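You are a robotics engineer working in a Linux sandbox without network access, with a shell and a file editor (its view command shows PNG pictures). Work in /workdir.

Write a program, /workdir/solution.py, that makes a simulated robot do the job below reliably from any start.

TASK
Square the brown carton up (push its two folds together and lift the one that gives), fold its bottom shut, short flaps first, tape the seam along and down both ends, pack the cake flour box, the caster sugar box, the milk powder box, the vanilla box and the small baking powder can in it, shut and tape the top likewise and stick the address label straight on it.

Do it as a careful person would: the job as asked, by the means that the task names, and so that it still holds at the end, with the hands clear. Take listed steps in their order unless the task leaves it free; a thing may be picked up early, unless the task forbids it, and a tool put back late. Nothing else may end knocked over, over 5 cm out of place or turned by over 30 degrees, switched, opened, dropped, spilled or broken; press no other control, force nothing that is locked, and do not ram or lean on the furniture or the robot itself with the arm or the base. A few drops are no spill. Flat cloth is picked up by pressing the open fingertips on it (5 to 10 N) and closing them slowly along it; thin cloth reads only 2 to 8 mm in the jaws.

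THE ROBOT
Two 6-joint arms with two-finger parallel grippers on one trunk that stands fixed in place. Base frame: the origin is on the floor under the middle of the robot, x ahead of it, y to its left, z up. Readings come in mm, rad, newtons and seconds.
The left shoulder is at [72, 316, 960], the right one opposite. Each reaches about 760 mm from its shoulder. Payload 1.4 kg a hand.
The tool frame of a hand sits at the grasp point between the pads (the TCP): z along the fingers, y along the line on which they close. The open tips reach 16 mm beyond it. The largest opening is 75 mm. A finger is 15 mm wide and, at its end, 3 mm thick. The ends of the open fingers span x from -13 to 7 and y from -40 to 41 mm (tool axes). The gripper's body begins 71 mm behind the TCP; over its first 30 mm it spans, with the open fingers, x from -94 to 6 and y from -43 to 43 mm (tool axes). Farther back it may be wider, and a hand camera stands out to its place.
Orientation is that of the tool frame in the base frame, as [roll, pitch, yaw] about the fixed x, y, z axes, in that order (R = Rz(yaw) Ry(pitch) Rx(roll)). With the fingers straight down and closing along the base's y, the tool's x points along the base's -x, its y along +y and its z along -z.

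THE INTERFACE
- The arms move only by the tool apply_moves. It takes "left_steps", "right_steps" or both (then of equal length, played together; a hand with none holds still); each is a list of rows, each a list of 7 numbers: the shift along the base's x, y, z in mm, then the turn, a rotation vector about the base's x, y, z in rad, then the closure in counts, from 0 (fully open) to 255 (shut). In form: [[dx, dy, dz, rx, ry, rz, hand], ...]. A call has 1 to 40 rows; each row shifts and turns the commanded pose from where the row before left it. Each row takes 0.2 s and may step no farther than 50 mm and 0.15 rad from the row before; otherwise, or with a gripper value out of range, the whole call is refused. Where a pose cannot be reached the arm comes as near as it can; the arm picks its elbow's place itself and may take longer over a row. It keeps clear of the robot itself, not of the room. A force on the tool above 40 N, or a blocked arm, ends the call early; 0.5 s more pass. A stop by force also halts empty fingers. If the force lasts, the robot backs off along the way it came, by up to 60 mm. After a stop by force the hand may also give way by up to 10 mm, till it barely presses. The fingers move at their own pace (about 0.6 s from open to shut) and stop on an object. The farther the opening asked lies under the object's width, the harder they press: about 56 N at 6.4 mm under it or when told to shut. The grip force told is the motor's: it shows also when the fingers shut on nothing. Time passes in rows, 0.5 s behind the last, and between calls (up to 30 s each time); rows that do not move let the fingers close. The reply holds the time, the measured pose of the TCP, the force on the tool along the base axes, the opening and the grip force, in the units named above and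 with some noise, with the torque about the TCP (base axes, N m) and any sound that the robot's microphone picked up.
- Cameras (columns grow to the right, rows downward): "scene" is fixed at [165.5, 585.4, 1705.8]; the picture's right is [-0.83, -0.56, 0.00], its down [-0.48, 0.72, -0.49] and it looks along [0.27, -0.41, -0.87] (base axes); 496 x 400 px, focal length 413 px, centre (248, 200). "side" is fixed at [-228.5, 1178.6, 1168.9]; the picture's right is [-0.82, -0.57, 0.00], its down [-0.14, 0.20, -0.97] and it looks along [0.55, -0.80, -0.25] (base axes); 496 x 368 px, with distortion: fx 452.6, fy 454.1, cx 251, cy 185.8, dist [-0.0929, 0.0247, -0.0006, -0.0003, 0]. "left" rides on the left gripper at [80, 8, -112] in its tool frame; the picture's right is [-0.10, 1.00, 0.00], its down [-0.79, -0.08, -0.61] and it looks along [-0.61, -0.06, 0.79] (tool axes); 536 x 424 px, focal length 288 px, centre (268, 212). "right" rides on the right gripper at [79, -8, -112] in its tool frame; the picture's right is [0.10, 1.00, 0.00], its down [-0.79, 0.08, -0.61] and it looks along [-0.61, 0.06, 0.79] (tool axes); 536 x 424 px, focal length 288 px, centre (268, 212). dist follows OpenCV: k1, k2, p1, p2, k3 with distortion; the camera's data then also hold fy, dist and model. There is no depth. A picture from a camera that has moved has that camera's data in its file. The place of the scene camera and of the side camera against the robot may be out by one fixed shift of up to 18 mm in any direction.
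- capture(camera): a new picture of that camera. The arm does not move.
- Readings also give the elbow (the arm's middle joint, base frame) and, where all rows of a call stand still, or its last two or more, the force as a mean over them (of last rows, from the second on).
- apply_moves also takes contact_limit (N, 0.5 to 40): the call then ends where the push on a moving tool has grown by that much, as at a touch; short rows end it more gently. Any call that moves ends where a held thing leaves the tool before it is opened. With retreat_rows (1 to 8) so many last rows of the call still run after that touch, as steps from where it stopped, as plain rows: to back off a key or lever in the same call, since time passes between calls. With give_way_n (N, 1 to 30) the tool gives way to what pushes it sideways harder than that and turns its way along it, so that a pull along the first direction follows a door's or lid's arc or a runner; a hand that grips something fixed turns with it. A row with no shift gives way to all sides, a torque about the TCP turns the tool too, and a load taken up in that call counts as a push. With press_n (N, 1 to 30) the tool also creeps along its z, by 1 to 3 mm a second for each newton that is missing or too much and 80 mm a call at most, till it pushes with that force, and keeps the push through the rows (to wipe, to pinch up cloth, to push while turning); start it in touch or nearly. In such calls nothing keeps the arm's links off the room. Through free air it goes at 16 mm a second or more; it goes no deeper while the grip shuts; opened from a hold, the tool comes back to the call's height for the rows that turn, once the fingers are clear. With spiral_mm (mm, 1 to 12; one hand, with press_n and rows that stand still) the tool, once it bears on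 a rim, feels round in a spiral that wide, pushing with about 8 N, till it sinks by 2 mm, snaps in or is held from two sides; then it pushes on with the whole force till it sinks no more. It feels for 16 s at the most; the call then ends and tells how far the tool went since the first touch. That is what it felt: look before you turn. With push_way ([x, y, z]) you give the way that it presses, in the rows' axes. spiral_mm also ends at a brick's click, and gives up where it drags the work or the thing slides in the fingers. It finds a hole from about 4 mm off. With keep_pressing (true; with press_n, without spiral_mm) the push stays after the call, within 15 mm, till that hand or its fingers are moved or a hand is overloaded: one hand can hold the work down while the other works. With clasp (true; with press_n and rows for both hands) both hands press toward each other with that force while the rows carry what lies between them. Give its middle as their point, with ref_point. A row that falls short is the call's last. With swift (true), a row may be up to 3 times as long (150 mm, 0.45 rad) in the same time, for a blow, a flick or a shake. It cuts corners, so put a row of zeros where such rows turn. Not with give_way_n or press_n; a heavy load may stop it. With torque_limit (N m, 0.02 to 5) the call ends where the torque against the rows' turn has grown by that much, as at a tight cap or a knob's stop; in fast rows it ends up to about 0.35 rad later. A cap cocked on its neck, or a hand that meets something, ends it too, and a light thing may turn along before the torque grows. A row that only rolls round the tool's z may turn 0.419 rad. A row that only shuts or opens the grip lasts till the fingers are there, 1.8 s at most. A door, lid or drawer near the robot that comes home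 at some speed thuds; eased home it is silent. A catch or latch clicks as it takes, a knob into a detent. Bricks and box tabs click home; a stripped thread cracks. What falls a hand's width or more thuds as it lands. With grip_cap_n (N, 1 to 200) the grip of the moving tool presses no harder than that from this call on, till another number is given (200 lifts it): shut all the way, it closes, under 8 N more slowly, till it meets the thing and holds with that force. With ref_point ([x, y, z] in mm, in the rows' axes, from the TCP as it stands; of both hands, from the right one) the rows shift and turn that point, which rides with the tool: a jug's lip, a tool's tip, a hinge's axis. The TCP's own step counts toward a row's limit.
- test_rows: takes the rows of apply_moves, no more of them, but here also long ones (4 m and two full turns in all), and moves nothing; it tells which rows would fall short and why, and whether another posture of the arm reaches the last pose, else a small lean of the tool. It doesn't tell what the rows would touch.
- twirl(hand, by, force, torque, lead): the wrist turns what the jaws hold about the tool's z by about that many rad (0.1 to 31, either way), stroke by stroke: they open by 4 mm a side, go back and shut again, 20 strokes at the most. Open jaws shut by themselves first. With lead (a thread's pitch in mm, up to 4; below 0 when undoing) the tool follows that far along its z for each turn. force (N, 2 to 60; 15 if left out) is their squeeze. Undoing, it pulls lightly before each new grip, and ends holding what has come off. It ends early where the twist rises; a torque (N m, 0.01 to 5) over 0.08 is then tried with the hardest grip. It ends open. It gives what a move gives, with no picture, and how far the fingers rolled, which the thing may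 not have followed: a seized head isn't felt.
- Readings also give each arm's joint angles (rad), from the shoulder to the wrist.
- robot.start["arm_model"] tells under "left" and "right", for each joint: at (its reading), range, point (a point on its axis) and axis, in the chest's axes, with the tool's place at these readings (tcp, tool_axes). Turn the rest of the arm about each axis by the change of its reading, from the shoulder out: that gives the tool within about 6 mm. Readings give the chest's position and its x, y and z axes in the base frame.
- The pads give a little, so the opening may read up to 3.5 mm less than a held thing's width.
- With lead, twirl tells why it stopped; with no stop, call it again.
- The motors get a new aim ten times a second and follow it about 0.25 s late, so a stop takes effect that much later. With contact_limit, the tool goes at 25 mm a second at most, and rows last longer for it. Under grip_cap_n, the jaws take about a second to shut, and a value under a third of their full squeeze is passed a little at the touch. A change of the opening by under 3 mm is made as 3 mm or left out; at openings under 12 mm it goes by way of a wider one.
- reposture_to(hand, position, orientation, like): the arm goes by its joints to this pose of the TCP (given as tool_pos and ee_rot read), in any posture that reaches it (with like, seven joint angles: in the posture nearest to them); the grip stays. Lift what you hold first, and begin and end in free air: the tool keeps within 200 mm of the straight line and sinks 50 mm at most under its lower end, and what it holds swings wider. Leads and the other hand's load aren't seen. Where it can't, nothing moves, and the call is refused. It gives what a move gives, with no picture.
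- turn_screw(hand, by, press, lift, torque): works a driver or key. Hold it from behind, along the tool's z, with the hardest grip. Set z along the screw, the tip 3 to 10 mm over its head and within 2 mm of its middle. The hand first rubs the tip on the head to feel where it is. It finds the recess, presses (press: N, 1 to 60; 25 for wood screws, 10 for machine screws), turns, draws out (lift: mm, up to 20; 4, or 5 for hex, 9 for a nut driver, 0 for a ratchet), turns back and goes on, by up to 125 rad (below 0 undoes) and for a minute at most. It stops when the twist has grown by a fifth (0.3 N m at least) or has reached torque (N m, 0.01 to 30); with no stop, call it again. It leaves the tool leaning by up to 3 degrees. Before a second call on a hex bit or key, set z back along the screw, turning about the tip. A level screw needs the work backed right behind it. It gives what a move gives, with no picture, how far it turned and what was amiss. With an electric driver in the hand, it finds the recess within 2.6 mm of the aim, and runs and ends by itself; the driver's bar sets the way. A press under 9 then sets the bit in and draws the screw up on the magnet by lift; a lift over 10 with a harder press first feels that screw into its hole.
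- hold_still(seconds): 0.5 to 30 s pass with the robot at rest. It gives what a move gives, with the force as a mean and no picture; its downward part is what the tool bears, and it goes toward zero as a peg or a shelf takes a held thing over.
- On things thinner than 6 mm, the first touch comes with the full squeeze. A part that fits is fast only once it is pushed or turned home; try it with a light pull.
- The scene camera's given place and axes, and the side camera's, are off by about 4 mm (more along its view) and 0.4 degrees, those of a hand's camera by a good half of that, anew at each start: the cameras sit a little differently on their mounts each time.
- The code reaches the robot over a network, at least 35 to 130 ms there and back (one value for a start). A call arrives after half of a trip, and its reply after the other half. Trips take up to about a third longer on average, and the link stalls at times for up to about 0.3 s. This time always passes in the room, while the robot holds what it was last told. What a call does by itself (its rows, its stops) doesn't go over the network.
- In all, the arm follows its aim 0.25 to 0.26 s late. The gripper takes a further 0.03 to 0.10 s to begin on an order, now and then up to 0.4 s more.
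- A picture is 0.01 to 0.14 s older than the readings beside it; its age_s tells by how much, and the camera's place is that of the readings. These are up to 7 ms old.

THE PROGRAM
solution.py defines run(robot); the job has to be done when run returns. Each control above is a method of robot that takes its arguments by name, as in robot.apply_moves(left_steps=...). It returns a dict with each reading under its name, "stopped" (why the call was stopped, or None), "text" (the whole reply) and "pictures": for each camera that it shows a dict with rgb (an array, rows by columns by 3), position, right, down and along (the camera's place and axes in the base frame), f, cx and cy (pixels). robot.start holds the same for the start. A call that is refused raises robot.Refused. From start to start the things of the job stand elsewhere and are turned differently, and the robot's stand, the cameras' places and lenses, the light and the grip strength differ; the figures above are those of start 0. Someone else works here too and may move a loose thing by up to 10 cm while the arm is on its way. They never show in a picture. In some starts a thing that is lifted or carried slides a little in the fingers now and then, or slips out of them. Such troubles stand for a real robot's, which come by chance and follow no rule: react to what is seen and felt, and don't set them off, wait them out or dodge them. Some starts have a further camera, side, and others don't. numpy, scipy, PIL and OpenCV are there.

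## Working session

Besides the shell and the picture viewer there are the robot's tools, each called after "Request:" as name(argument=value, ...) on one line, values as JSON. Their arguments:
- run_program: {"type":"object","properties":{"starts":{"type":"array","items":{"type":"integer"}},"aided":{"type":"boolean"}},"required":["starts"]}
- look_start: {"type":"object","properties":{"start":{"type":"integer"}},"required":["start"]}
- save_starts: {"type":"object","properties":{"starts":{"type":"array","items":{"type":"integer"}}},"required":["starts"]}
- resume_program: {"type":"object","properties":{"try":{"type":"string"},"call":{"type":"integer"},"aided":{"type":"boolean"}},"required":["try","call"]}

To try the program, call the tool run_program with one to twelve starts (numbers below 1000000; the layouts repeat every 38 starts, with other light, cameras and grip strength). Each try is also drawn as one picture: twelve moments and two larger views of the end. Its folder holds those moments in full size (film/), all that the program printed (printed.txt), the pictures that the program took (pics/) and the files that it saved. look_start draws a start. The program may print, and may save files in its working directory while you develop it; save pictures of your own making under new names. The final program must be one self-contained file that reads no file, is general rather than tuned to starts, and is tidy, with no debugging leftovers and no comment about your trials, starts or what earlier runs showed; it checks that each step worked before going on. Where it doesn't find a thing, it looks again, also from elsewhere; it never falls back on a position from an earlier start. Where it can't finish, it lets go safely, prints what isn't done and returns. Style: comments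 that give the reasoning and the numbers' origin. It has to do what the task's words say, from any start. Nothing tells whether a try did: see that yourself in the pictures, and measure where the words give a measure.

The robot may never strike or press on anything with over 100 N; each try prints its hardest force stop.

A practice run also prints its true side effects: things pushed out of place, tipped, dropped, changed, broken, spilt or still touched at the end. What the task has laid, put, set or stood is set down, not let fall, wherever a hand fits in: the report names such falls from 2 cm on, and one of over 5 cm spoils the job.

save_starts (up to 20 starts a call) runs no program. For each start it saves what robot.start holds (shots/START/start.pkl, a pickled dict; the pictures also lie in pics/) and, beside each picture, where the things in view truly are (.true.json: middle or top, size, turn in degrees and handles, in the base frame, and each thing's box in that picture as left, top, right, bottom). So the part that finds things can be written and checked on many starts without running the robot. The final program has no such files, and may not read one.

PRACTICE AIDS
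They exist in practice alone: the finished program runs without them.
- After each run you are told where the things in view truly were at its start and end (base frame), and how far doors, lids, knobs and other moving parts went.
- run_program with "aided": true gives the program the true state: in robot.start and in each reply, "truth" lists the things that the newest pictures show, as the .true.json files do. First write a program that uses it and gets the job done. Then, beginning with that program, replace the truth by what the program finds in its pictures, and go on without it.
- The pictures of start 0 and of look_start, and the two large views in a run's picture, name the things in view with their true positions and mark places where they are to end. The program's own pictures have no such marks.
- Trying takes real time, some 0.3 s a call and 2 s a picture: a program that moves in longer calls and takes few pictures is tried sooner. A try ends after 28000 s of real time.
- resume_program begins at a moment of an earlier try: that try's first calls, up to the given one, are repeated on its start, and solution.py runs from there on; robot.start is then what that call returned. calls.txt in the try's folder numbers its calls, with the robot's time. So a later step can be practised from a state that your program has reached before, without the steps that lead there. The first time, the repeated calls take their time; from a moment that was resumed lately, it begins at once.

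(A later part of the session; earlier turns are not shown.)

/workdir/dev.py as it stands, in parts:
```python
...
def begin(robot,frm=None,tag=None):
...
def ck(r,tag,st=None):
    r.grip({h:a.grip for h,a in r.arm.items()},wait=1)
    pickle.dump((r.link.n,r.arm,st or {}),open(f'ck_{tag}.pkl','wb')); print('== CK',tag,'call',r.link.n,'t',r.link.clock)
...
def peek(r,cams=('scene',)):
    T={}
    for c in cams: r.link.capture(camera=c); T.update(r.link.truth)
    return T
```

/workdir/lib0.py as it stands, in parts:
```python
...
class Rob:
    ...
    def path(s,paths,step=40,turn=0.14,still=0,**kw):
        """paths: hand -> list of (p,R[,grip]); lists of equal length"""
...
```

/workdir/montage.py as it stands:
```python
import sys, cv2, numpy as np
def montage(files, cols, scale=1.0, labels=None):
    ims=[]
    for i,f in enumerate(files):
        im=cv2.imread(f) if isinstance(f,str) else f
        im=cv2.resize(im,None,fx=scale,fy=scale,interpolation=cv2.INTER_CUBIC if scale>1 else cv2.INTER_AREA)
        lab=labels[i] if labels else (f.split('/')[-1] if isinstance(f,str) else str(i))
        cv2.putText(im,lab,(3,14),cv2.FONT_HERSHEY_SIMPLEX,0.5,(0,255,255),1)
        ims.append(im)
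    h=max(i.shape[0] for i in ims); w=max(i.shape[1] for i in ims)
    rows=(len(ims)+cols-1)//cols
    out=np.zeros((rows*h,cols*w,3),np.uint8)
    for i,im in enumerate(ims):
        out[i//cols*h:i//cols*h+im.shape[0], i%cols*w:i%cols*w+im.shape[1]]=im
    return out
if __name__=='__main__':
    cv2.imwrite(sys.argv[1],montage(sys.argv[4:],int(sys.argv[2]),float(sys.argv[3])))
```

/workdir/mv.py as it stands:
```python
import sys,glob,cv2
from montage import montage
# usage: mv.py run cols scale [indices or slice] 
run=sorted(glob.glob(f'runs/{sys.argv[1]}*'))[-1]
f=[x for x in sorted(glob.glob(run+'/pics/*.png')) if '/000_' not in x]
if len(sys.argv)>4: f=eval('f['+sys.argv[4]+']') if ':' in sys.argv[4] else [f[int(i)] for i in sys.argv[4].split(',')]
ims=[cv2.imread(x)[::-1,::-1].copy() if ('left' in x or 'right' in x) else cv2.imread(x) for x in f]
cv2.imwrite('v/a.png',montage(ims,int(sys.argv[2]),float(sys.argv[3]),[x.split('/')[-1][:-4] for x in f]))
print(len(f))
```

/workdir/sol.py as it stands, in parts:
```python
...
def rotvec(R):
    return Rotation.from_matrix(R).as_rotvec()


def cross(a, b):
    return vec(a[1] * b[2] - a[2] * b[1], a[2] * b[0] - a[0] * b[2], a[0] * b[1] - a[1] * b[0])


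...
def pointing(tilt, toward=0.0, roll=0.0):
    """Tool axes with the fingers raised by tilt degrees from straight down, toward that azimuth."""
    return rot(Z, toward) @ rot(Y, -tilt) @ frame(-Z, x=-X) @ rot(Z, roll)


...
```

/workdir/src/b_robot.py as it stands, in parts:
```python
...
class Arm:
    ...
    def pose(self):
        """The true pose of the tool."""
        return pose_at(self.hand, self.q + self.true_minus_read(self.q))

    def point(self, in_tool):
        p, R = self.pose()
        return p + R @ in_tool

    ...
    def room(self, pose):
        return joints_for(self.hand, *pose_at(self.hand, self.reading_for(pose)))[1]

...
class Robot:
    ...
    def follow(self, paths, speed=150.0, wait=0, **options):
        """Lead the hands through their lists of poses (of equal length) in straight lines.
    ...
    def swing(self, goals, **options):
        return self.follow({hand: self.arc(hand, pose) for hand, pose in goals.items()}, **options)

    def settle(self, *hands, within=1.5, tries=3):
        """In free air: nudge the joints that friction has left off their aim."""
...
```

View /workdir/v/a.png

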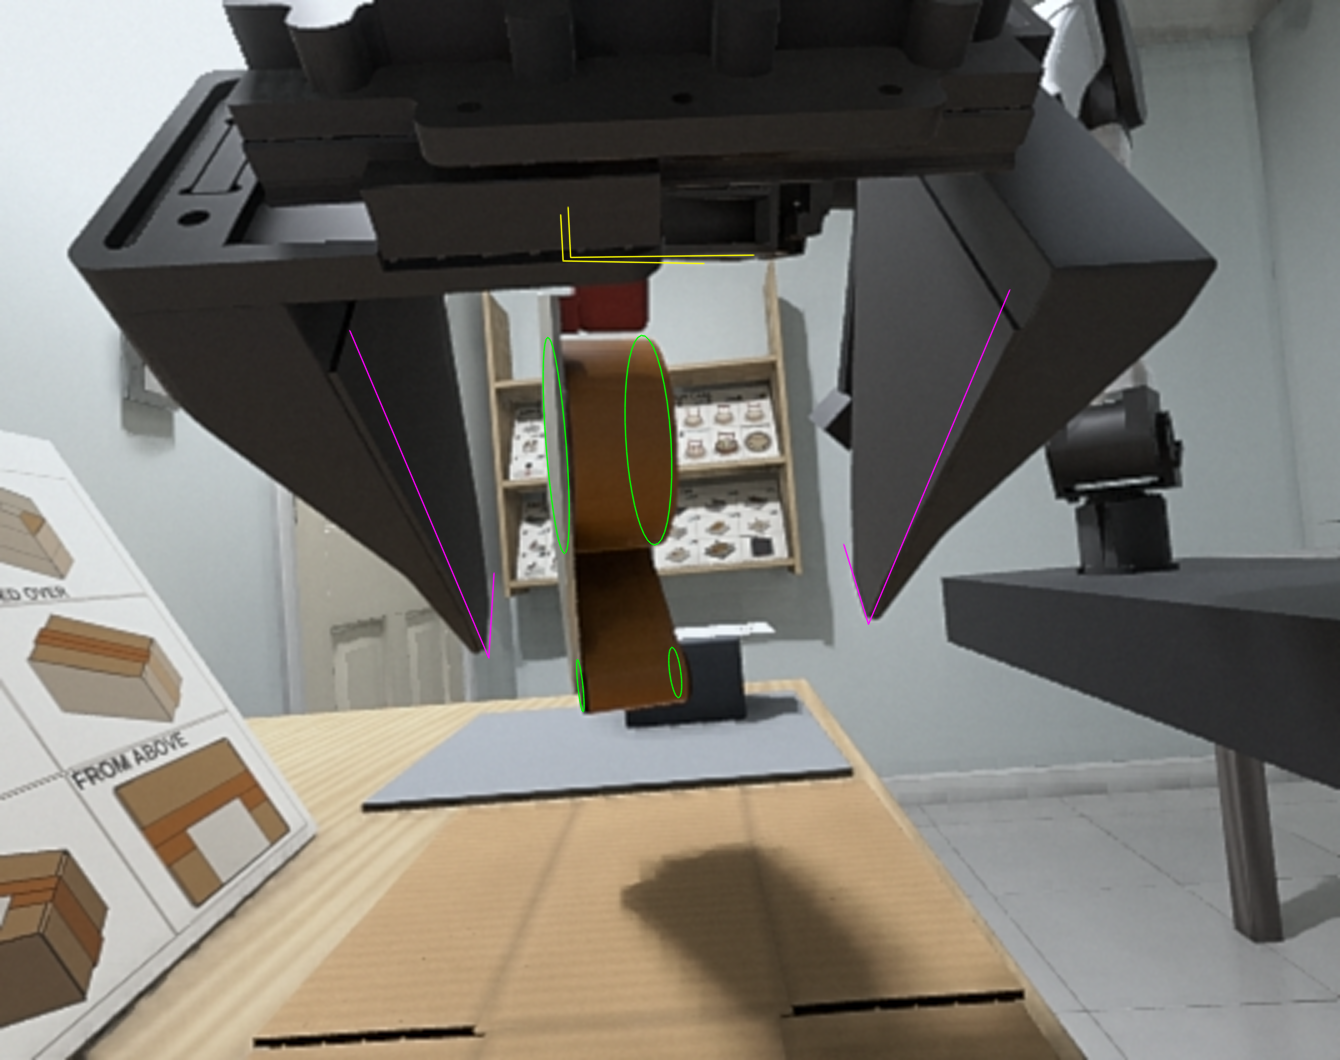

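```bash
cd /workdir
cat >> ex.py <<'E'
SH=vec(16,11,0)
def gun_tool(hold,roller,az,psi):
    t=rot(Z,az)@X; a=-Z*np.cos(np.radians(psi))-t*np.sin(np.radians(psi)); b=-t*np.cos(np.radians(psi))+Z*np.sin(np.radians(psi))
    Rg=np.column_stack([a,b,cross(a,b)]); R=Rg@hold[1].T
    return roller-Rg@vec(141,-50,0)-R@hold[0],R
E
cat > solution.py <<'E'
import sys; sys.path.insert(0,'/workdir')
from ex import *
def run(robot):
    r,st=begin(robot,'021','gun')
    hold=(vec(63,-17,-3),np.diag([1.,-1,-1])); A=r.arm[RIGHT]; A.load=(4.3,hold[0]+hold[1]@vec(10,0,0))
    rl=hold[0]+hold[1]@vec(141,-50,0)
    seen=set()
    def tell(t,cams=('scene',)):
        T=peek(r,cams); print(t,'#',r.link.n,'roller',A.point(rl),'F',A.force,'carton',T.get('brown carton inside',{}).get('top'))
        for k in T:
            if 'tape' in k and k not in('red tape gun','tape board'): print('    ',T[k])
    def go(p,psi,**k): return r.follow({RIGHT:[gun_tool(hold,p,95,psi)]},**k)
    r.swing({LEFT:(vec(400,190,900),pointing(60,-85,0))})
    p=vec(410,-100,752+12.5); t=rot(Z,95)@X
    go(p+25*Z,10,speed=80,wait=1); r.settle(RIGHT,tries=2); tell('over',('scene','left'))
    go(p-4*Z,10,speed=30,wait=2); tell('down',('scene','left'))
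    go(p-10*Z,10,speed=30,wait=2); tell('press',('scene','left'))
    for d in (15,30,60,100):
        go(p-10*Z+d*t,10,speed=40,wait=1); tell('roll%d'%d,('scene','left') if d in(30,100) else ('scene',))
    ck(r,'laid',st)
    for psi in (-20,-40,-50,-60):
        go(p-6*Z+100*t,psi,speed=80,wait=1); tell('psi%d'%psi)
    go(p+10*Z+130*t,-60,speed=40,wait=1); tell('pull',('scene','left'))
    go(p+60*Z+130*t,-20,speed=60,wait=1); tell('up',('scene','left'))
E
```

```text
(no output)
```

Request:
resume_program(try="021_start36", call=65, aided=true)

```text
start 36: the program crashed; ended at 123 s after 25 calls; force stops 0; side effects: kit gun is still touched; picture: runs/022_start36/film.png
truly, at the start (base frame, mm): brown carton middle [423.0, 95.0, 742.0], turned -88.0 degrees; cake flour box middle [457.0, 333.0, 764.0], turned -170.0 degrees; brown carton inside top [379.0, 94.0, 818.0], turned -88.0 degrees; caster sugar box middle [442.0, 417.0, 761.0], turned -170.0 degrees; milk powder box middle [472.0, 500.0, 759.0], turned -170.0 degrees; vanilla box middle [455.0, 566.0, 758.0], turned -170.0 degrees; small baking powder can middle [365.0, 514.0, 764.0], turned -170.0 degrees; address label middle [393.0, -417.0, 823.0], turned -88.0 degrees; brown carton back bottom flap middle [338.0, -57.0, 751.0], turned to 0.0 degrees (shut 90.0, open 0.0); brown carton front bottom flap middle [334.0, 92.0, 742.0], turned to 0.0 degrees (shut 90.0, open 0.0); brown carton left bottom flap middle [337.0, 128.0, 748.0], turned to 0.0 degrees (shut 90.0, open 0.0); brown carton back wall middle [427.0, -55.0, 751.0], turned to 178.0 degrees (shut 90.0, open 0.0); brown carton left wall middle [422.0, 130.0, 748.0], turned to 2.0 degrees (shut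 90.0, open 0.0); brown carton back top flap middle [516.0, -53.0, 751.0], turned to 0.0 degrees (shut 90.0, open 0.0); brown carton front top flap middle [512.0, 97.0, 742.0], turned to 0.0 degrees (shut 90.0, open 0.0); brown carton left top flap middle [507.0, 132.0, 748.0], turned to 0.0 degrees (shut 90.0, open 0.0)
truly, at the end (base frame, mm): brown carton middle [423.0, 95.0, 742.0], turned -89.0 degrees; cake flour box middle [457.0, 333.0, 764.0], turned -170.0 degrees; brown carton inside top [379.0, 94.0, 818.0], turned -89.0 degrees; caster sugar box middle [442.0, 417.0, 761.0], turned -170.0 degrees; milk powder box middle [472.0, 500.0, 759.0], turned -170.0 degrees; vanilla box middle [455.0, 566.0, 758.0], turned -170.0 degrees; small baking powder can middle [365.0, 514.0, 764.0], turned -170.0 degrees; address label middle [393.0, -417.0, 823.0], turned -88.0 degrees; red tape gun middle [433.0, -86.0, 878.0], turned 93.0 degrees; brown carton left wall middle [422.0, 130.0, 748.0], turned to 2.0 degrees (shut 90.0, open 0.0); brown carton left bottom flap middle [337.0, 128.0, 748.0], turned to 0.0 degrees (shut 90.0, open 0.0); brown carton left top flap middle [507.0, 132.0, 748.0], turned to 0.0 degrees (shut 90.0, open 0.0); brown carton back wall middle [427.0, -55.0, 751.0], turned to 178.0 degrees (shut 90.0, open 0.0); brown carton front bottom flap middle [334.0, 93.0, 742.0], turned to 0.0 degrees (shut 90.0, open 0.0); brown carton front top flap middle [512.0, 97.0, 742.0], turned to 0.0 degrees (shut 90.0, open 0.0); brown carton back top flap middle [516.0, -53.0, 751.0], turned to 0.0 degrees (shut 90.0, open 0.0)
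truly, parts that move: brown carton back bottom flap turns from 90 (shut) to 0 (open) degrees: 0 at the start, 0 to 0 on the way, 0 at the end; brown carton front bottom flap turns from 90 (shut) to 0 (open) degrees: 0 at the start, 0 to 0 on the way, 0 at the end; brown carton left bottom flap turns from 90 (shut) to 0 (open) degrees: 0 at the start, 0 to 0 on the way, 0 at the end; brown carton back wall turns from 90 (shut) to 0 (open) degrees: 178 at the start, 178 to 178 on the way, 178 at the end; brown carton left wall turns from 90 (shut) to 0 (open) degrees: 2 at the start, 2 to 2 on the way, 2 at the end; brown carton back top flap turns from 90 (shut) to 0 (open) degrees: 0 at the start, 0 to 0 on the way, 0 at the end; brown carton front top flap turns from 90 (shut) to 0 (open) degrees: 0 at the start, 0 to 0 on the way, 0 at the end; brown carton left top flap turns from 90 (shut) to 0 (open) degrees: 0 at the start, 0 to 0 on the way, 0 at the end
Traceback (most recent call last):
  File "solution.py", line 22, in run
    go(p-6*Z+100*t,psi,speed=80,wait=1); tell('psi%d'%psi)
    ~~^^^^^^^^^^^^^^^^^^^^^^^^^^^^^^^^^
  File "solution.py", line 12, in go
    def go(p,psi,**k): return r.follow({RIGHT:[gun_tool(hold,p,95,psi)]},**k)
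                              ~~~~~~~~^^^^^^^^^^^^^^^^^^^^^^^^^^^^^^^^^^^^^^^
  File "/workdir/sol.py", line 271, in follow
    raise Trouble(f"the {hand} arm cannot reach {np.round(pose[0])}")
sol.Trouble: the right arm cannot reach [ 414. -110.  931.]
```

```bash
cd /workdir && cat runs/022*/log.txt; python3 mv.py 022 4 0.75
```

```text
over # 71 roller [409.  -99.5 788.3] F [ 2.2  2.5 -3.9] carton [379.0, 94.0, 818.0]
down # 74 roller [410.2 -97.7 763.5] F [ 0.6  0.2 -0.9] carton [379.0, 94.0, 818.0]
press # 77 roller [413.8 -94.8 760.7] F [0.4 0.2 0.1] carton [379.0, 91.0, 822.0]
roll15 # 79 roller [413.5 -80.9 763. ] F [-1.7 -3.6 -2.9] carton [379.0, 93.0, 819.0]
roll30 # 82 roller [413.1 -65.1 763.2] F [-2.4 -3.4 -3.1] carton [379.0, 94.0, 818.0]
roll60 # 84 roller [410.1 -34.1 763.5] F [-1.2 -4.7 -2.1] carton [379.0, 94.0, 818.0]
roll100 # 87 roller [406.3   6.5 764.1] F [-1.3 -3.3 -2.4] carton [379.0, 94.0, 818.0]
== CK laid call 88 t 120.8
psi-20 # 90 roller [402.4   2.2 761.5] F [ 2.   2.1 -3.5] carton [379.0, 94.0, 818.0]
13
```

View /workdir/v/a.png

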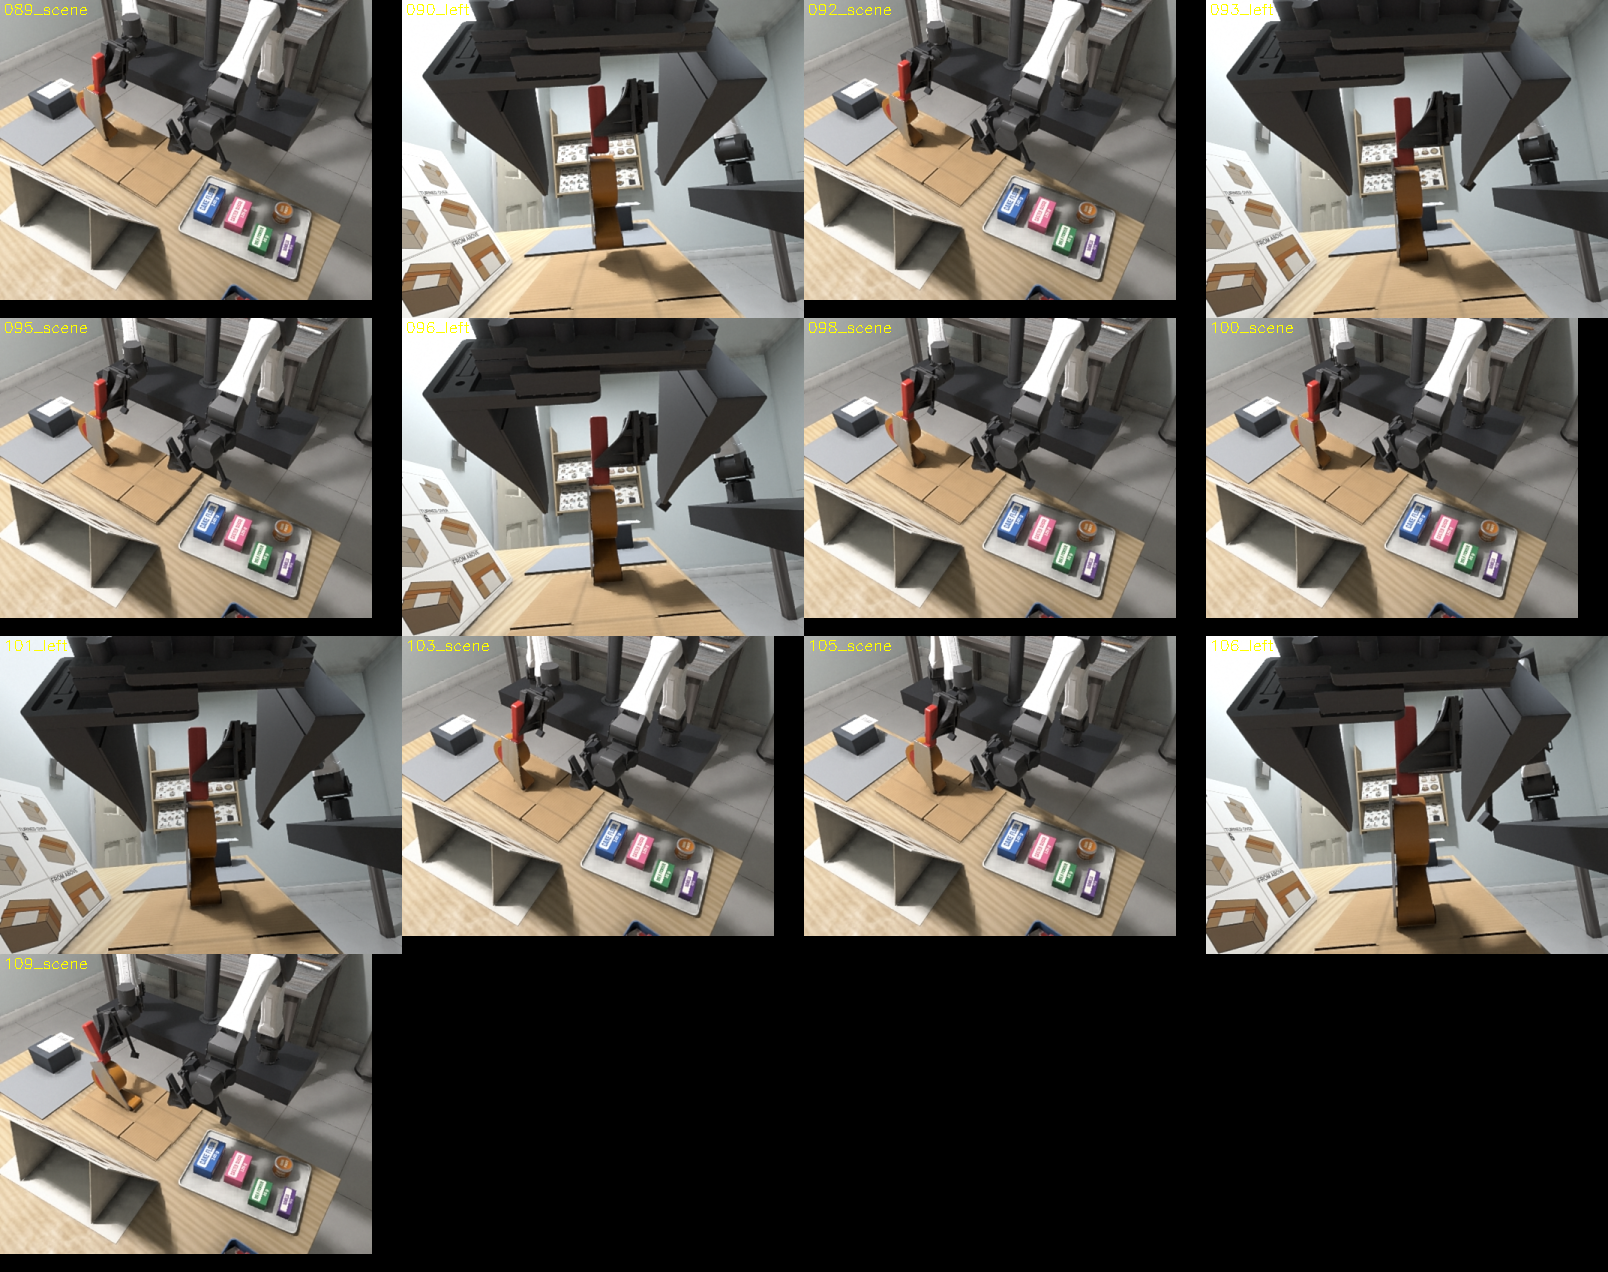

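```bash
cd /workdir && cat > crop.py <<'E'
import sys,glob,cv2,numpy as np
# crop.py scale  file:x0,y0,x1,y1 ...   (hand pics are turned upright first)
s=float(sys.argv[1]); ims=[]
for a in sys.argv[2:]:
    f,b=a.split(':'); f=sorted(glob.glob(f))[-1]; im=cv2.imread(f)
    if f.endswith(('left.png','right.png')): im=im[::-1,::-1]
    x0,y0,x1,y1=map(int,b.split(',')); ims.append(cv2.resize(im[y0:y1,x0:x1],None,fx=s,fy=s,interpolation=cv2.INTER_CUBIC))
H=max(i.shape[0] for i in ims); cv2.imwrite('v/a.png',np.hstack([np.pad(i,((0,H-i.shape[0]),(0,4),(0,0))) for i in ims]))
E
python3 crop.py 4 'runs/022*/pics/109_scene.png:90,120,230,250' 'runs/022*/pics/106_left.png:220,270,350,424' 'shots/36/pics/000_scene.png:10,130,130,220'; ls runs/022*/film
```

```text
00_30s.png
01_48s.png
02_59s.png
03_72s.png
04_84s.png
05_98s.png
06_104s.png
07_111s.png
08_114s.png
09_116s.png
10_120s.png
11_123s.png
```

View /workdir/v/a.png

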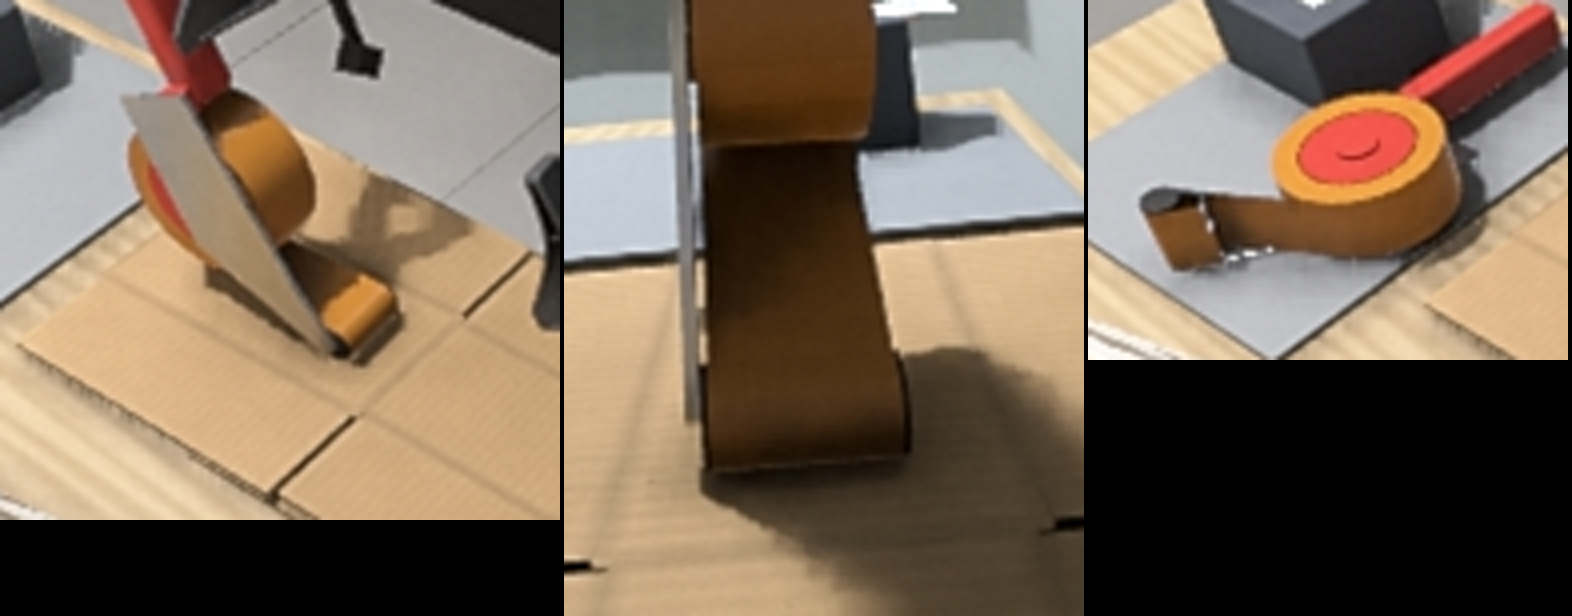

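```bash
cd /workdir && cat > solution.py <<'E'
import sys; sys.path.insert(0,'/workdir')
from ex import *
def run(robot):
    r,st=begin(robot,'021','gun')
    hold=(vec(63,-17,-3),np.diag([1.,-1,-1])); A=r.arm[RIGHT]; A.load=(4.3,hold[0]+hold[1]@vec(10,0,0))
    rl=hold[0]+hold[1]@vec(141,-50,0)
    def tell(t,cams=('scene',)):
        T=peek(r,cams); print(t,'#',r.link.n,'roller',A.point(rl),'rot',np.degrees(rotvec(A.pose()[1]@A.aim[1].T)),'F',A.force,'carton',T.get('brown carton inside',{}).get('top'))
        for k in T:
            if 'tape' in k and k not in('red tape gun','tape board'): print('    ',T[k])
    az=105
    def go(p,psi,**k): return r.follow({RIGHT:[gun_tool(hold,p,az,psi)]},**k)
    print([(psi,round(A.room(gun_tool(hold,vec(410,0,765),az,psi)),2)) for psi in range(-60,100,10)])
    r.swing({LEFT:(vec(400,290,900),pointing(60,-85,0))})
    p=vec(430,-30,751+12.5); t=rot(Z,az)@X; psi=35
    go(p+25*Z,psi,speed=80,wait=1); r.settle(RIGHT,tries=2); tell('over')
    go(p-3*Z,psi,speed=30,wait=2); tell('down')
    d=0
    for F in (5,10,16):
        A.push=(-F*Z,rl); go(p-3*Z+d*t,psi,wait=4); tell('press%d'%F)
        d+=40; go(p-3*Z+d*t,psi,speed=40,wait=1); tell('roll',('scene','left'))
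    A.push=(0*Z,rl); go(p+d*t,psi,wait=2); ck(r,'laid',st)
    go(p+d*t+40*Z,psi,speed=40,wait=2); tell('up',('scene','left'))
E
```

```text
(no output)
```

Request:
resume_program(try="021_start36", call=65, aided=true)

```text
start 36: the program ran to its end; ended at 128 s after 27 calls; force stops 0; side effects: kit gun is still touched; picture: runs/023_start36/film.png
truly, at the start (base frame, mm): brown carton middle [423.0, 95.0, 742.0], turned -88.0 degrees; cake flour box middle [457.0, 333.0, 764.0], turned -170.0 degrees; brown carton inside top [379.0, 94.0, 818.0], turned -88.0 degrees; caster sugar box middle [442.0, 417.0, 761.0], turned -170.0 degrees; milk powder box middle [472.0, 500.0, 759.0], turned -170.0 degrees; vanilla box middle [455.0, 566.0, 758.0], turned -170.0 degrees; small baking powder can middle [365.0, 514.0, 764.0], turned -170.0 degrees; address label middle [393.0, -417.0, 823.0], turned -88.0 degrees; brown carton back bottom flap middle [338.0, -57.0, 751.0], turned to 0.0 degrees (shut 90.0, open 0.0); brown carton front bottom flap middle [334.0, 92.0, 742.0], turned to 0.0 degrees (shut 90.0, open 0.0); brown carton left bottom flap middle [337.0, 128.0, 748.0], turned to 0.0 degrees (shut 90.0, open 0.0); brown carton back wall middle [427.0, -55.0, 751.0], turned to 178.0 degrees (shut 90.0, open 0.0); brown carton left wall middle [422.0, 130.0, 748.0], turned to 2.0 degrees (shut 90.0, open 0.0); brown carton back top flap middle [516.0, -53.0, 751.0], turned to 0.0 degrees (shut 90.0, open 0.0); brown carton front top flap middle [512.0, 97.0, 742.0], turned to 0.0 degrees (shut 90.0, open 0.0); brown carton left top flap middle [507.0, 132.0, 748.0], turned to 0.0 degrees (shut 90.0, open 0.0)
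truly, at the end (base frame, mm): brown carton middle [423.0, 95.0, 742.0], turned -89.0 degrees; cake flour box middle [457.0, 333.0, 764.0], turned -170.0 degrees; brown carton inside top [379.0, 94.0, 818.0], turned -89.0 degrees; caster sugar box middle [442.0, 417.0, 761.0], turned -170.0 degrees; milk powder box middle [472.0, 500.0, 759.0], turned -170.0 degrees; vanilla box middle [455.0, 566.0, 758.0], turned -170.0 degrees; small baking powder can middle [365.0, 514.0, 764.0], turned -170.0 degrees; address label middle [393.0, -417.0, 823.0], turned -88.0 degrees; red tape gun middle [404.0, 131.0, 936.0], turned -74.0 degrees; white goods tray middle [437.0, 441.0, 746.0], turned -170.0 degrees; brown carton left wall middle [422.0, 130.0, 748.0], turned to 2.0 degrees (shut 90.0, open 0.0); brown carton left bottom flap middle [337.0, 128.0, 748.0], turned to 0.0 degrees (shut 90.0, open 0.0); brown carton left top flap middle [507.0, 132.0, 748.0], turned to 0.0 degrees (shut 90.0, open 0.0); brown carton front bottom flap middle [334.0, 93.0, 742.0], turned to 0.0 degrees (shut 90.0, open 0.0); brown carton front top flap middle [512.0, 97.0, 742.0], turned to 0.0 degrees (shut 90.0, open 0.0); brown carton back wall middle [427.0, -55.0, 751.0], turned to 178.0 degrees (shut 90.0, open 0.0)
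truly, parts that move: brown carton back bottom flap turns from 90 (shut) to 0 (open) degrees: 0 at the start, 0 to 0 on the way, 0 at the end; brown carton front bottom flap turns from 90 (shut) to 0 (open) degrees: 0 at the start, 0 to 0 on the way, 0 at the end; brown carton left bottom flap turns from 90 (shut) to 0 (open) degrees: 0 at the start, 0 to 0 on the way, 0 at the end; brown carton back wall turns from 90 (shut) to 0 (open) degrees: 178 at the start, 178 to 178 on the way, 178 at the end; brown carton left wall turns from 90 (shut) to 0 (open) degrees: 2 at the start, 2 to 2 on the way, 2 at the end; brown carton back top flap turns from 90 (shut) to 0 (open) degrees: 0 at the start, 0 to 0 on the way, 0 at the end; brown carton front top flap turns from 90 (shut) to 0 (open) degrees: 0 at the start, 0 to 0 on the way, 0 at the end; brown carton left top flap turns from 90 (shut) to 0 (open) degrees: 0 at the start, 0 to 0 on the way, 0 at the end
```

```bash
cd /workdir && cat runs/023*/log.txt; python3 mv.py 023 4 0.75
```

```text
[(-60, np.float64(-0.61)), (-50, np.float64(-0.47)), (-40, np.float64(-0.29)), (-30, np.float64(-0.1)), (-20, np.float64(0.06)), (-10, np.float64(0.18)), (0, np.float64(0.26)), (10, np.float64(0.3)), (20, np.float64(0.33)), (30, np.float64(0.34)), (40, np.float64(0.34)), (50, np.float64(0.33)), (60, np.float64(0.33)), (70, np.float64(0.32)), (80, np.float64(0.32)), (90, np.float64(0.31))]
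over # 70 roller [430.1 -29.8 790.2] rot [ 0.  -0.2 -0.2] F [ 0.5  0.1 -1.8] carton [379.0, 94.0, 818.0]
down # 72 roller [431.4 -26.9 764.7] rot [ 0.3 -0.5  0.1] F [ 0.7  0.3 -1.2] carton [379.0, 94.0, 818.0]
press5 # 74 roller [432.5 -25.5 764.3] rot [ 0.5 -0.9  0.1] F [0.  0.4 3.5] carton [379.0, 93.0, 819.0]
roll # 77 roller [424.1   5.2 764.9] rot [-0.1 -1.1 -0.7] F [-1.3 -4.5  1.9] carton [379.0, 94.0, 818.0]
press10 # 79 roller [423.4   6.6 764.4] rot [ 0.1 -1.1 -0.8] F [-0.7 -3.8  6.8] carton [379.0, 94.0, 818.0]
roll # 82 roller [413.1  32.8 765.1] rot [-2.2 -1.3 -1.5] F [ 0.2 -4.9  7.5] carton [379.0, 94.0, 818.0]
press16 # 84 roller [411.9  35.2 764.1] rot [-2.1 -1.1 -1.2] F [-0.  -3.4 11.7] carton [379.0, 94.0, 818.0]
roll # 87 roller [401.8  49.3 764. ] rot [-7.  -0.8 -2.6] F [ 0.2 -3.9 12.7] carton [379.0, 94.0, 818.0]
== CK laid call 89 t 126.1
up # 92 roller [398.4  77.5 796.3] rot [-1.7 -0.3 -1.3] F [ 0.  -0.9 -6.8] carton [379.0, 94.0, 818.0]
13
```

View /workdir/v/a.png

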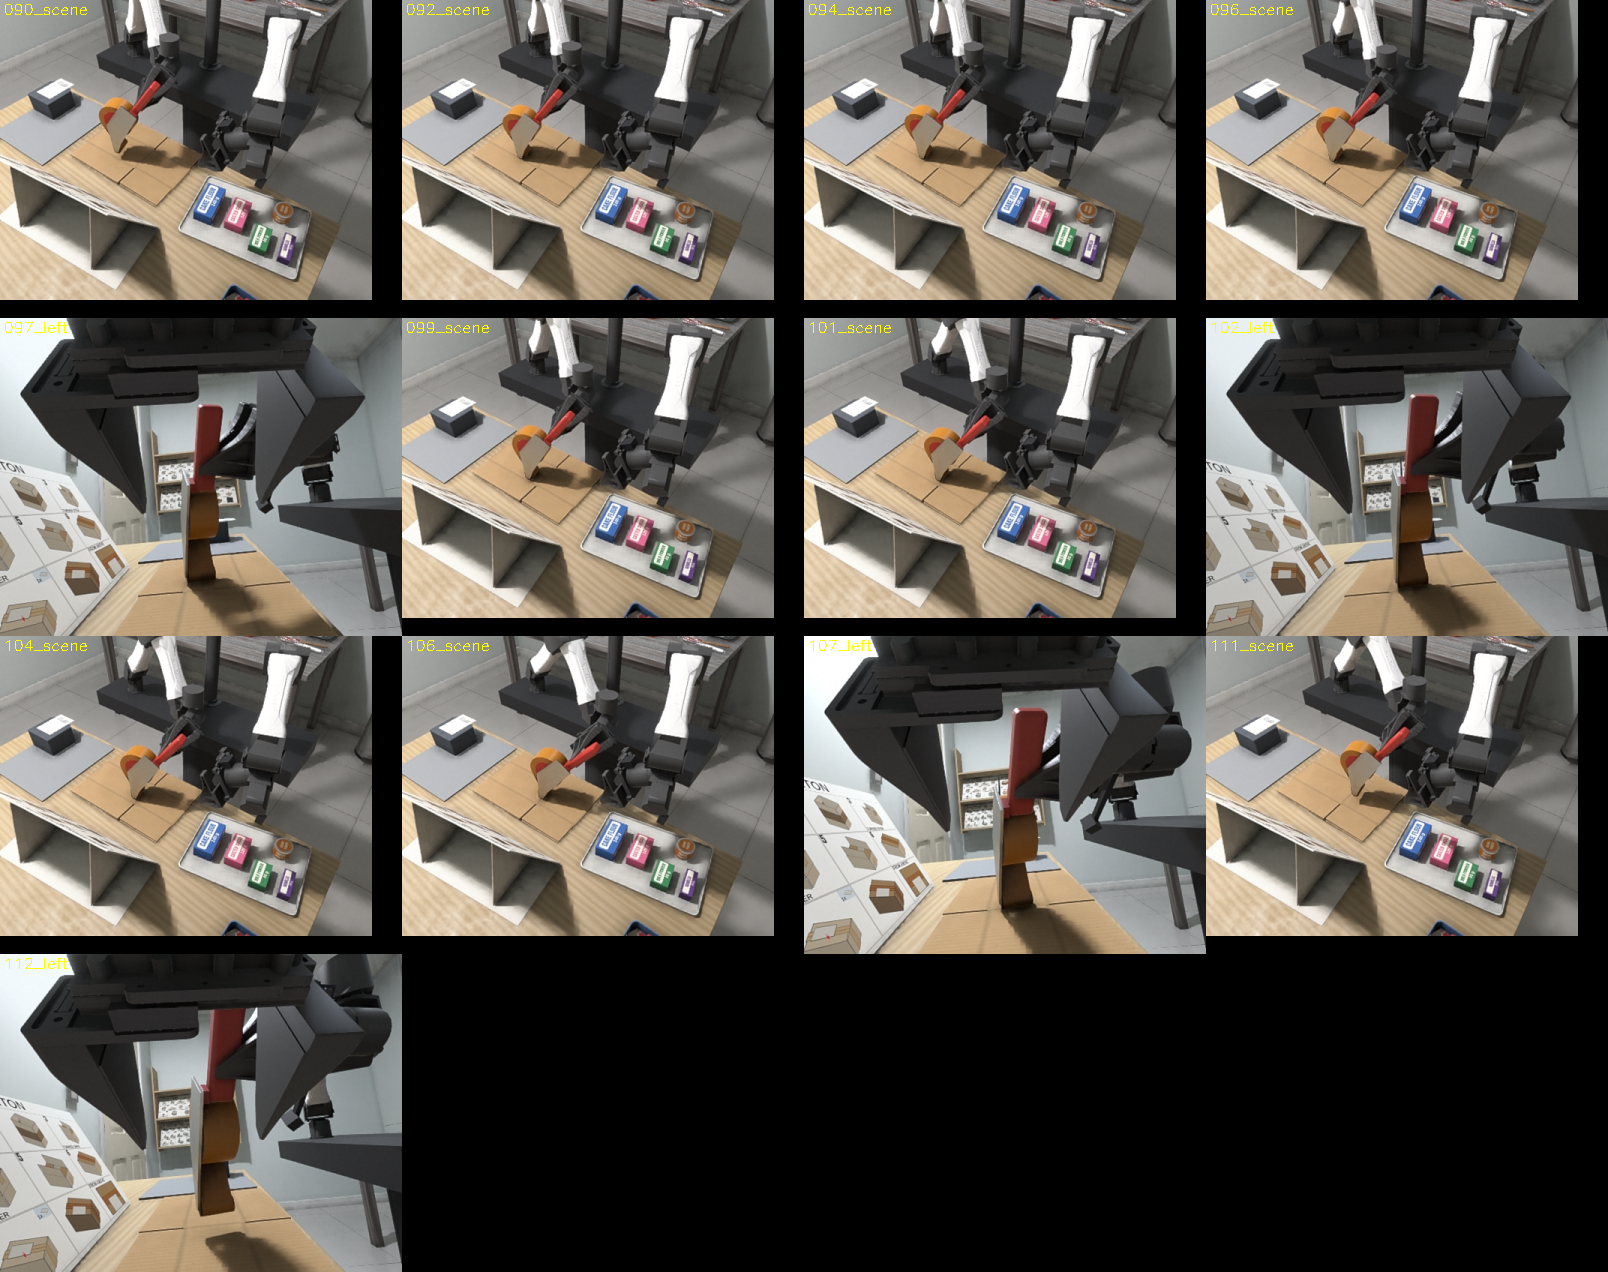

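```bash
cd /workdir && ls runs/00[3-7]*/pics | head -120 | tr '\n' ' '; ls runs/021*/pics | tr '\n' ' '; cat gshape.py | head -30; ls v
```

```text
runs/003_start36/pics: 000_left.json 000_left.png 000_right.json 000_right.png 000_scene.json 000_scene.png 000_side.json 000_side.png 002_left.json 002_left.png  runs/004_start36/pics: 000_left.json 000_left.png 000_right.json 000_right.png 000_scene.json 000_scene.png 000_side.json 000_side.png 002_right.json 002_right.png 005_right.json 005_right.png 007_right.json 007_right.png 011_left.json 011_left.png 014_left.json 014_left.png 016_right.json 016_right.png 018_right.json 018_right.png 021_right.json 021_right.png 023_right.json 023_right.png 027_left.json 027_left.png 030_left.json 030_left.png  runs/005_start36/pics: 000_left.json 000_left.png 000_right.json 000_right.png 000_scene.json 000_scene.png 000_side.json 000_side.png 007_right.json 007_right.png 013_right.json 013_right.png 015_right.json 015_right.png 018_right.json 018_right.png 019_scene.json 019_scene.png 024_left.json 024_left.png 028_left.json 028_left.png 031_left.json 031_left.png 036_left.json 036_left.png 039_left.json 039_left.png 040_right.json 040_right.png 041_scene.json 041_scene.png 046_left.json 046_left.png 048_left.json 048_left.png 049_right.json 049_right.png 050_scene.json 050_scene.png  runs/006_start36/pics: 026_left.json 026_left.png 030_left.json 030_left.png 035_left.json 035_left.png 036_scene.json 036_scene.png 037_side.json 037_side.png  runs/007_start36/pics: 000_left.json 000_left.png 000_right.json 000_right.png 000_scene.json 000_scene.png 000_side.json 000_side.png 007_scene.json 007_scene.png 008_left.json 008_left.png 009_right.json 009_right.png 011_scene.json 011_scene.png 013_scene.json 013_scene.png 015_scene.json 015_scene.png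 017_scene.json 034_scene.json 034_scene.png 035_right.json 035_right.png 046_scene.json 046_scene.png 047_right.json 047_right.png 056_scene.json 056_scene.png 066_scene.json 066_scene.png 077_scene.json 077_scene.png 079_left.json 079_left.png import pickle,numpy as np,cv2
from sol import *
out=pickle.load(open('runs/009_start36/g.pkl','rb'))
ims=[]
for (v,(p,R)),pl in zip(out,('xz','yz','yz','yz')):
    # choose the tool axis most across the view
    d=unit(p-v.p); ax=0 if abs(d@R[:,0])<abs(d@R[:,1]) else 1
    s=2.0
    A=np.arange(-130,130,1/s); Zs=np.arange(-200,40,1/s)
    P=p+A[None,:,None]*R[:,ax]+Zs[:,None,None]*R[:,2]
    uv=v.project(P).astype('f4')
    im=cv2.remap(v.rgb[:,:,::-1].copy(),uv[...,0],uv[...,1],cv2.INTER_CUBIC)
    for a in range(-120,130,20): 
        cv2.line(im,(int((a+130)*s),0),(int((a+130)*s),8),(0,255,255)); cv2.putText(im,str(a),(int((a+130)*s)-12,20),0,.35,(0,255,255))
    for z in range(-180,40,20):
        cv2.line(im,(0,int((z+200)*s)),(8,int((z+200)*s)),(0,255,255)); cv2.putText(im,str(z),(10,int((z+200)*s)+4),0,.35,(0,255,255))
    cv2.drawMarker(im,(int(130*s),int(200*s)),(0,0,255),0,10)
    cv2.putText(im,'xy'[ax],(480,460),0,1,(0,255,0),2)
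    ims.append(im)
cv2.imwrite('v/a.png',np.vstack([np.hstack(ims[:2]),np.hstack(ims[2:])]))
a.png
b.png
m.png
```

```bash
cd /workdir && python3 - <<'E'
import cv2,glob
from montage import montage
f=['runs/004_start36/pics/%03d_right.png'%k for k in (5,7,16,18,21,23)]+['runs/005_start36/pics/%03d_left.png'%k for k in (24,28,31,36,39,46,48)]+['runs/006_start36/pics/%03d_left.png'%k for k in (26,30,35)]
ims=[cv2.imread(x)[::-1,::-1].copy() for x in f]
cv2.imwrite('v/a.png',montage(ims,4,.75,[x[5:8]+x.split('/')[-1][:-4] for x in f]))
E
```

```text
(no output)
```

View /workdir/v/a.png

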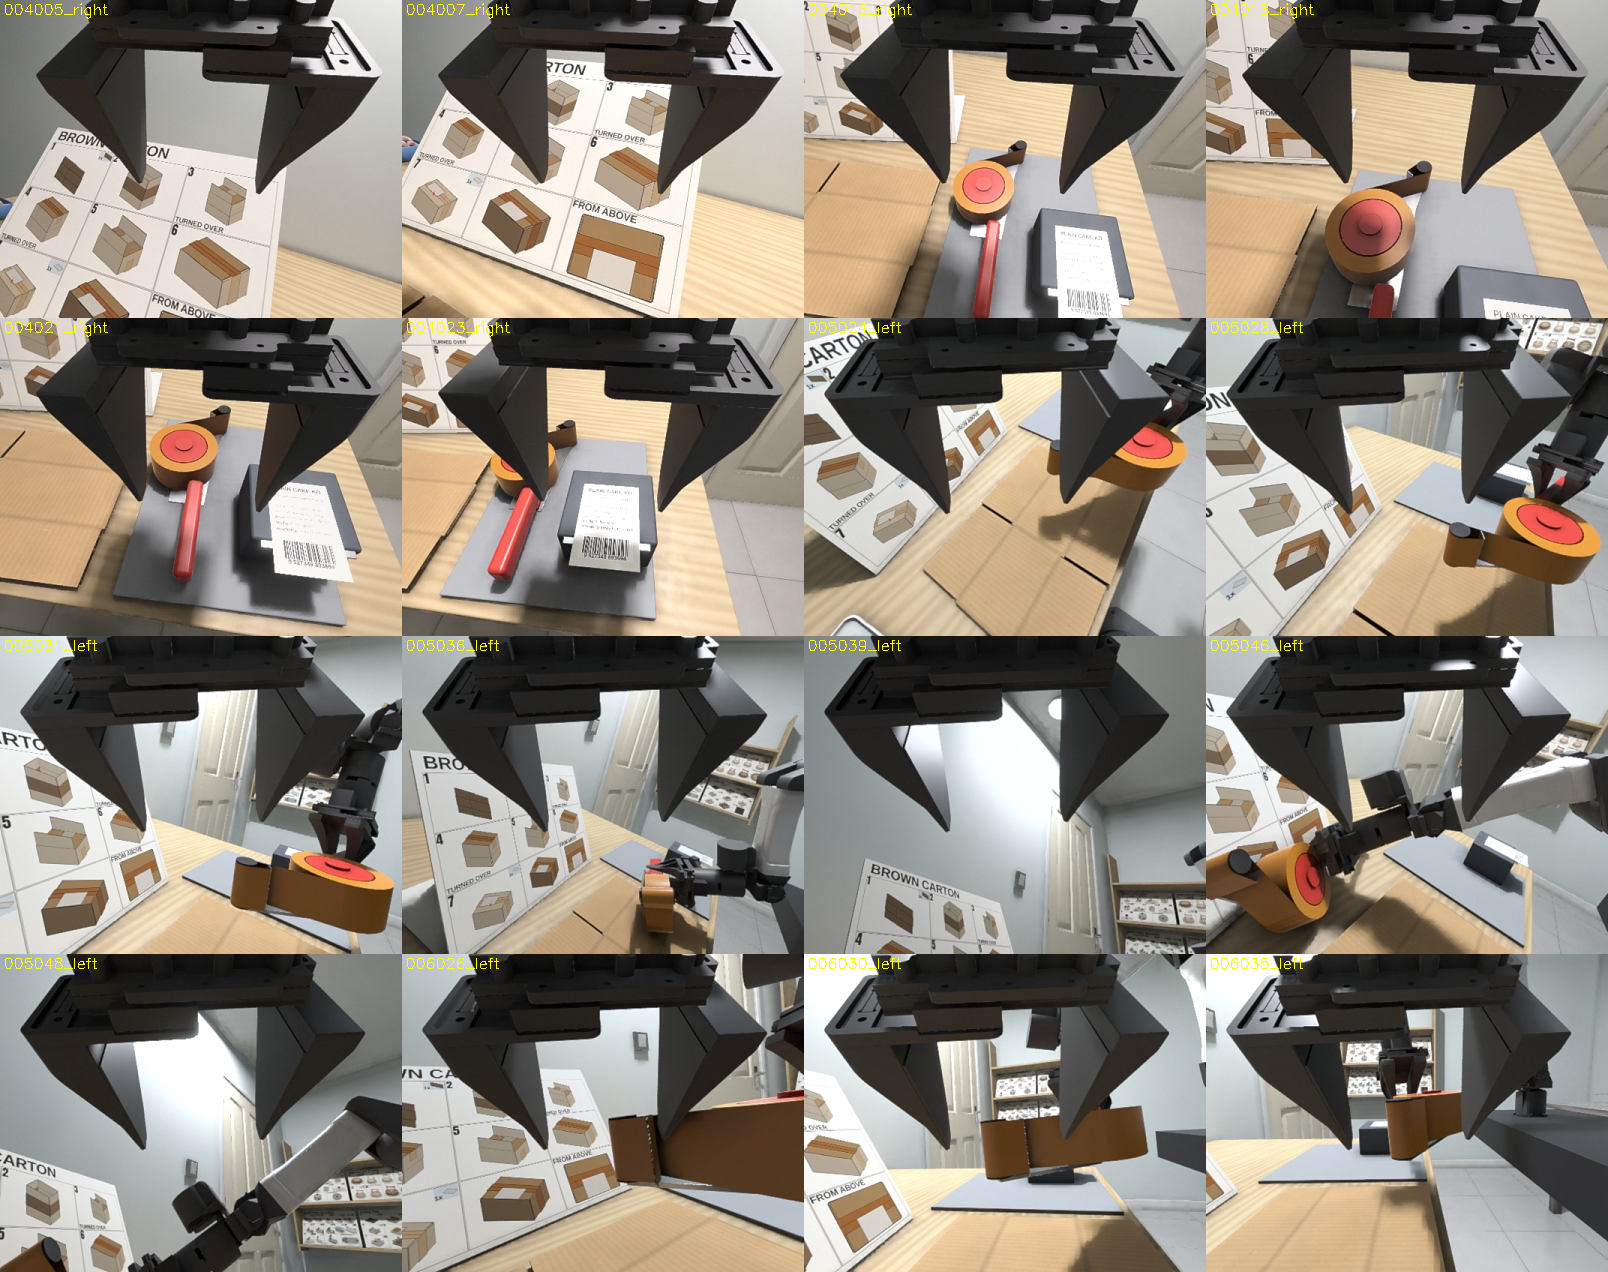

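```bash
cd /workdir && python3 crop.py 6 'runs/004*/pics/018_right.png:220,200,320,290' 'runs/005*/pics/028_left.png:305,255,400,345' 'runs/005*/pics/046_left.png:0,265,90,380'; cp v/a.png v/b.png; python3 crop.py 5 'runs/006*/pics/026_left.png:265,200,385,320' 'runs/006*/pics/030_left.png:225,205,335,315' 'runs/005*/pics/031_left.png:295,280,390,375'; python3 -c "
import cv2,numpy as np
a,b=cv2.imread('v/b.png'),cv2.imread('v/a.png'); W=max(a.shape[1],b.shape[1])
cv2.imwrite('v/a.png',np.vstack([np.pad(i,((0,4),(0,W-i.shape[1]),(0,0))) for i in (a,b)]))"
```

```text
(no output)
```

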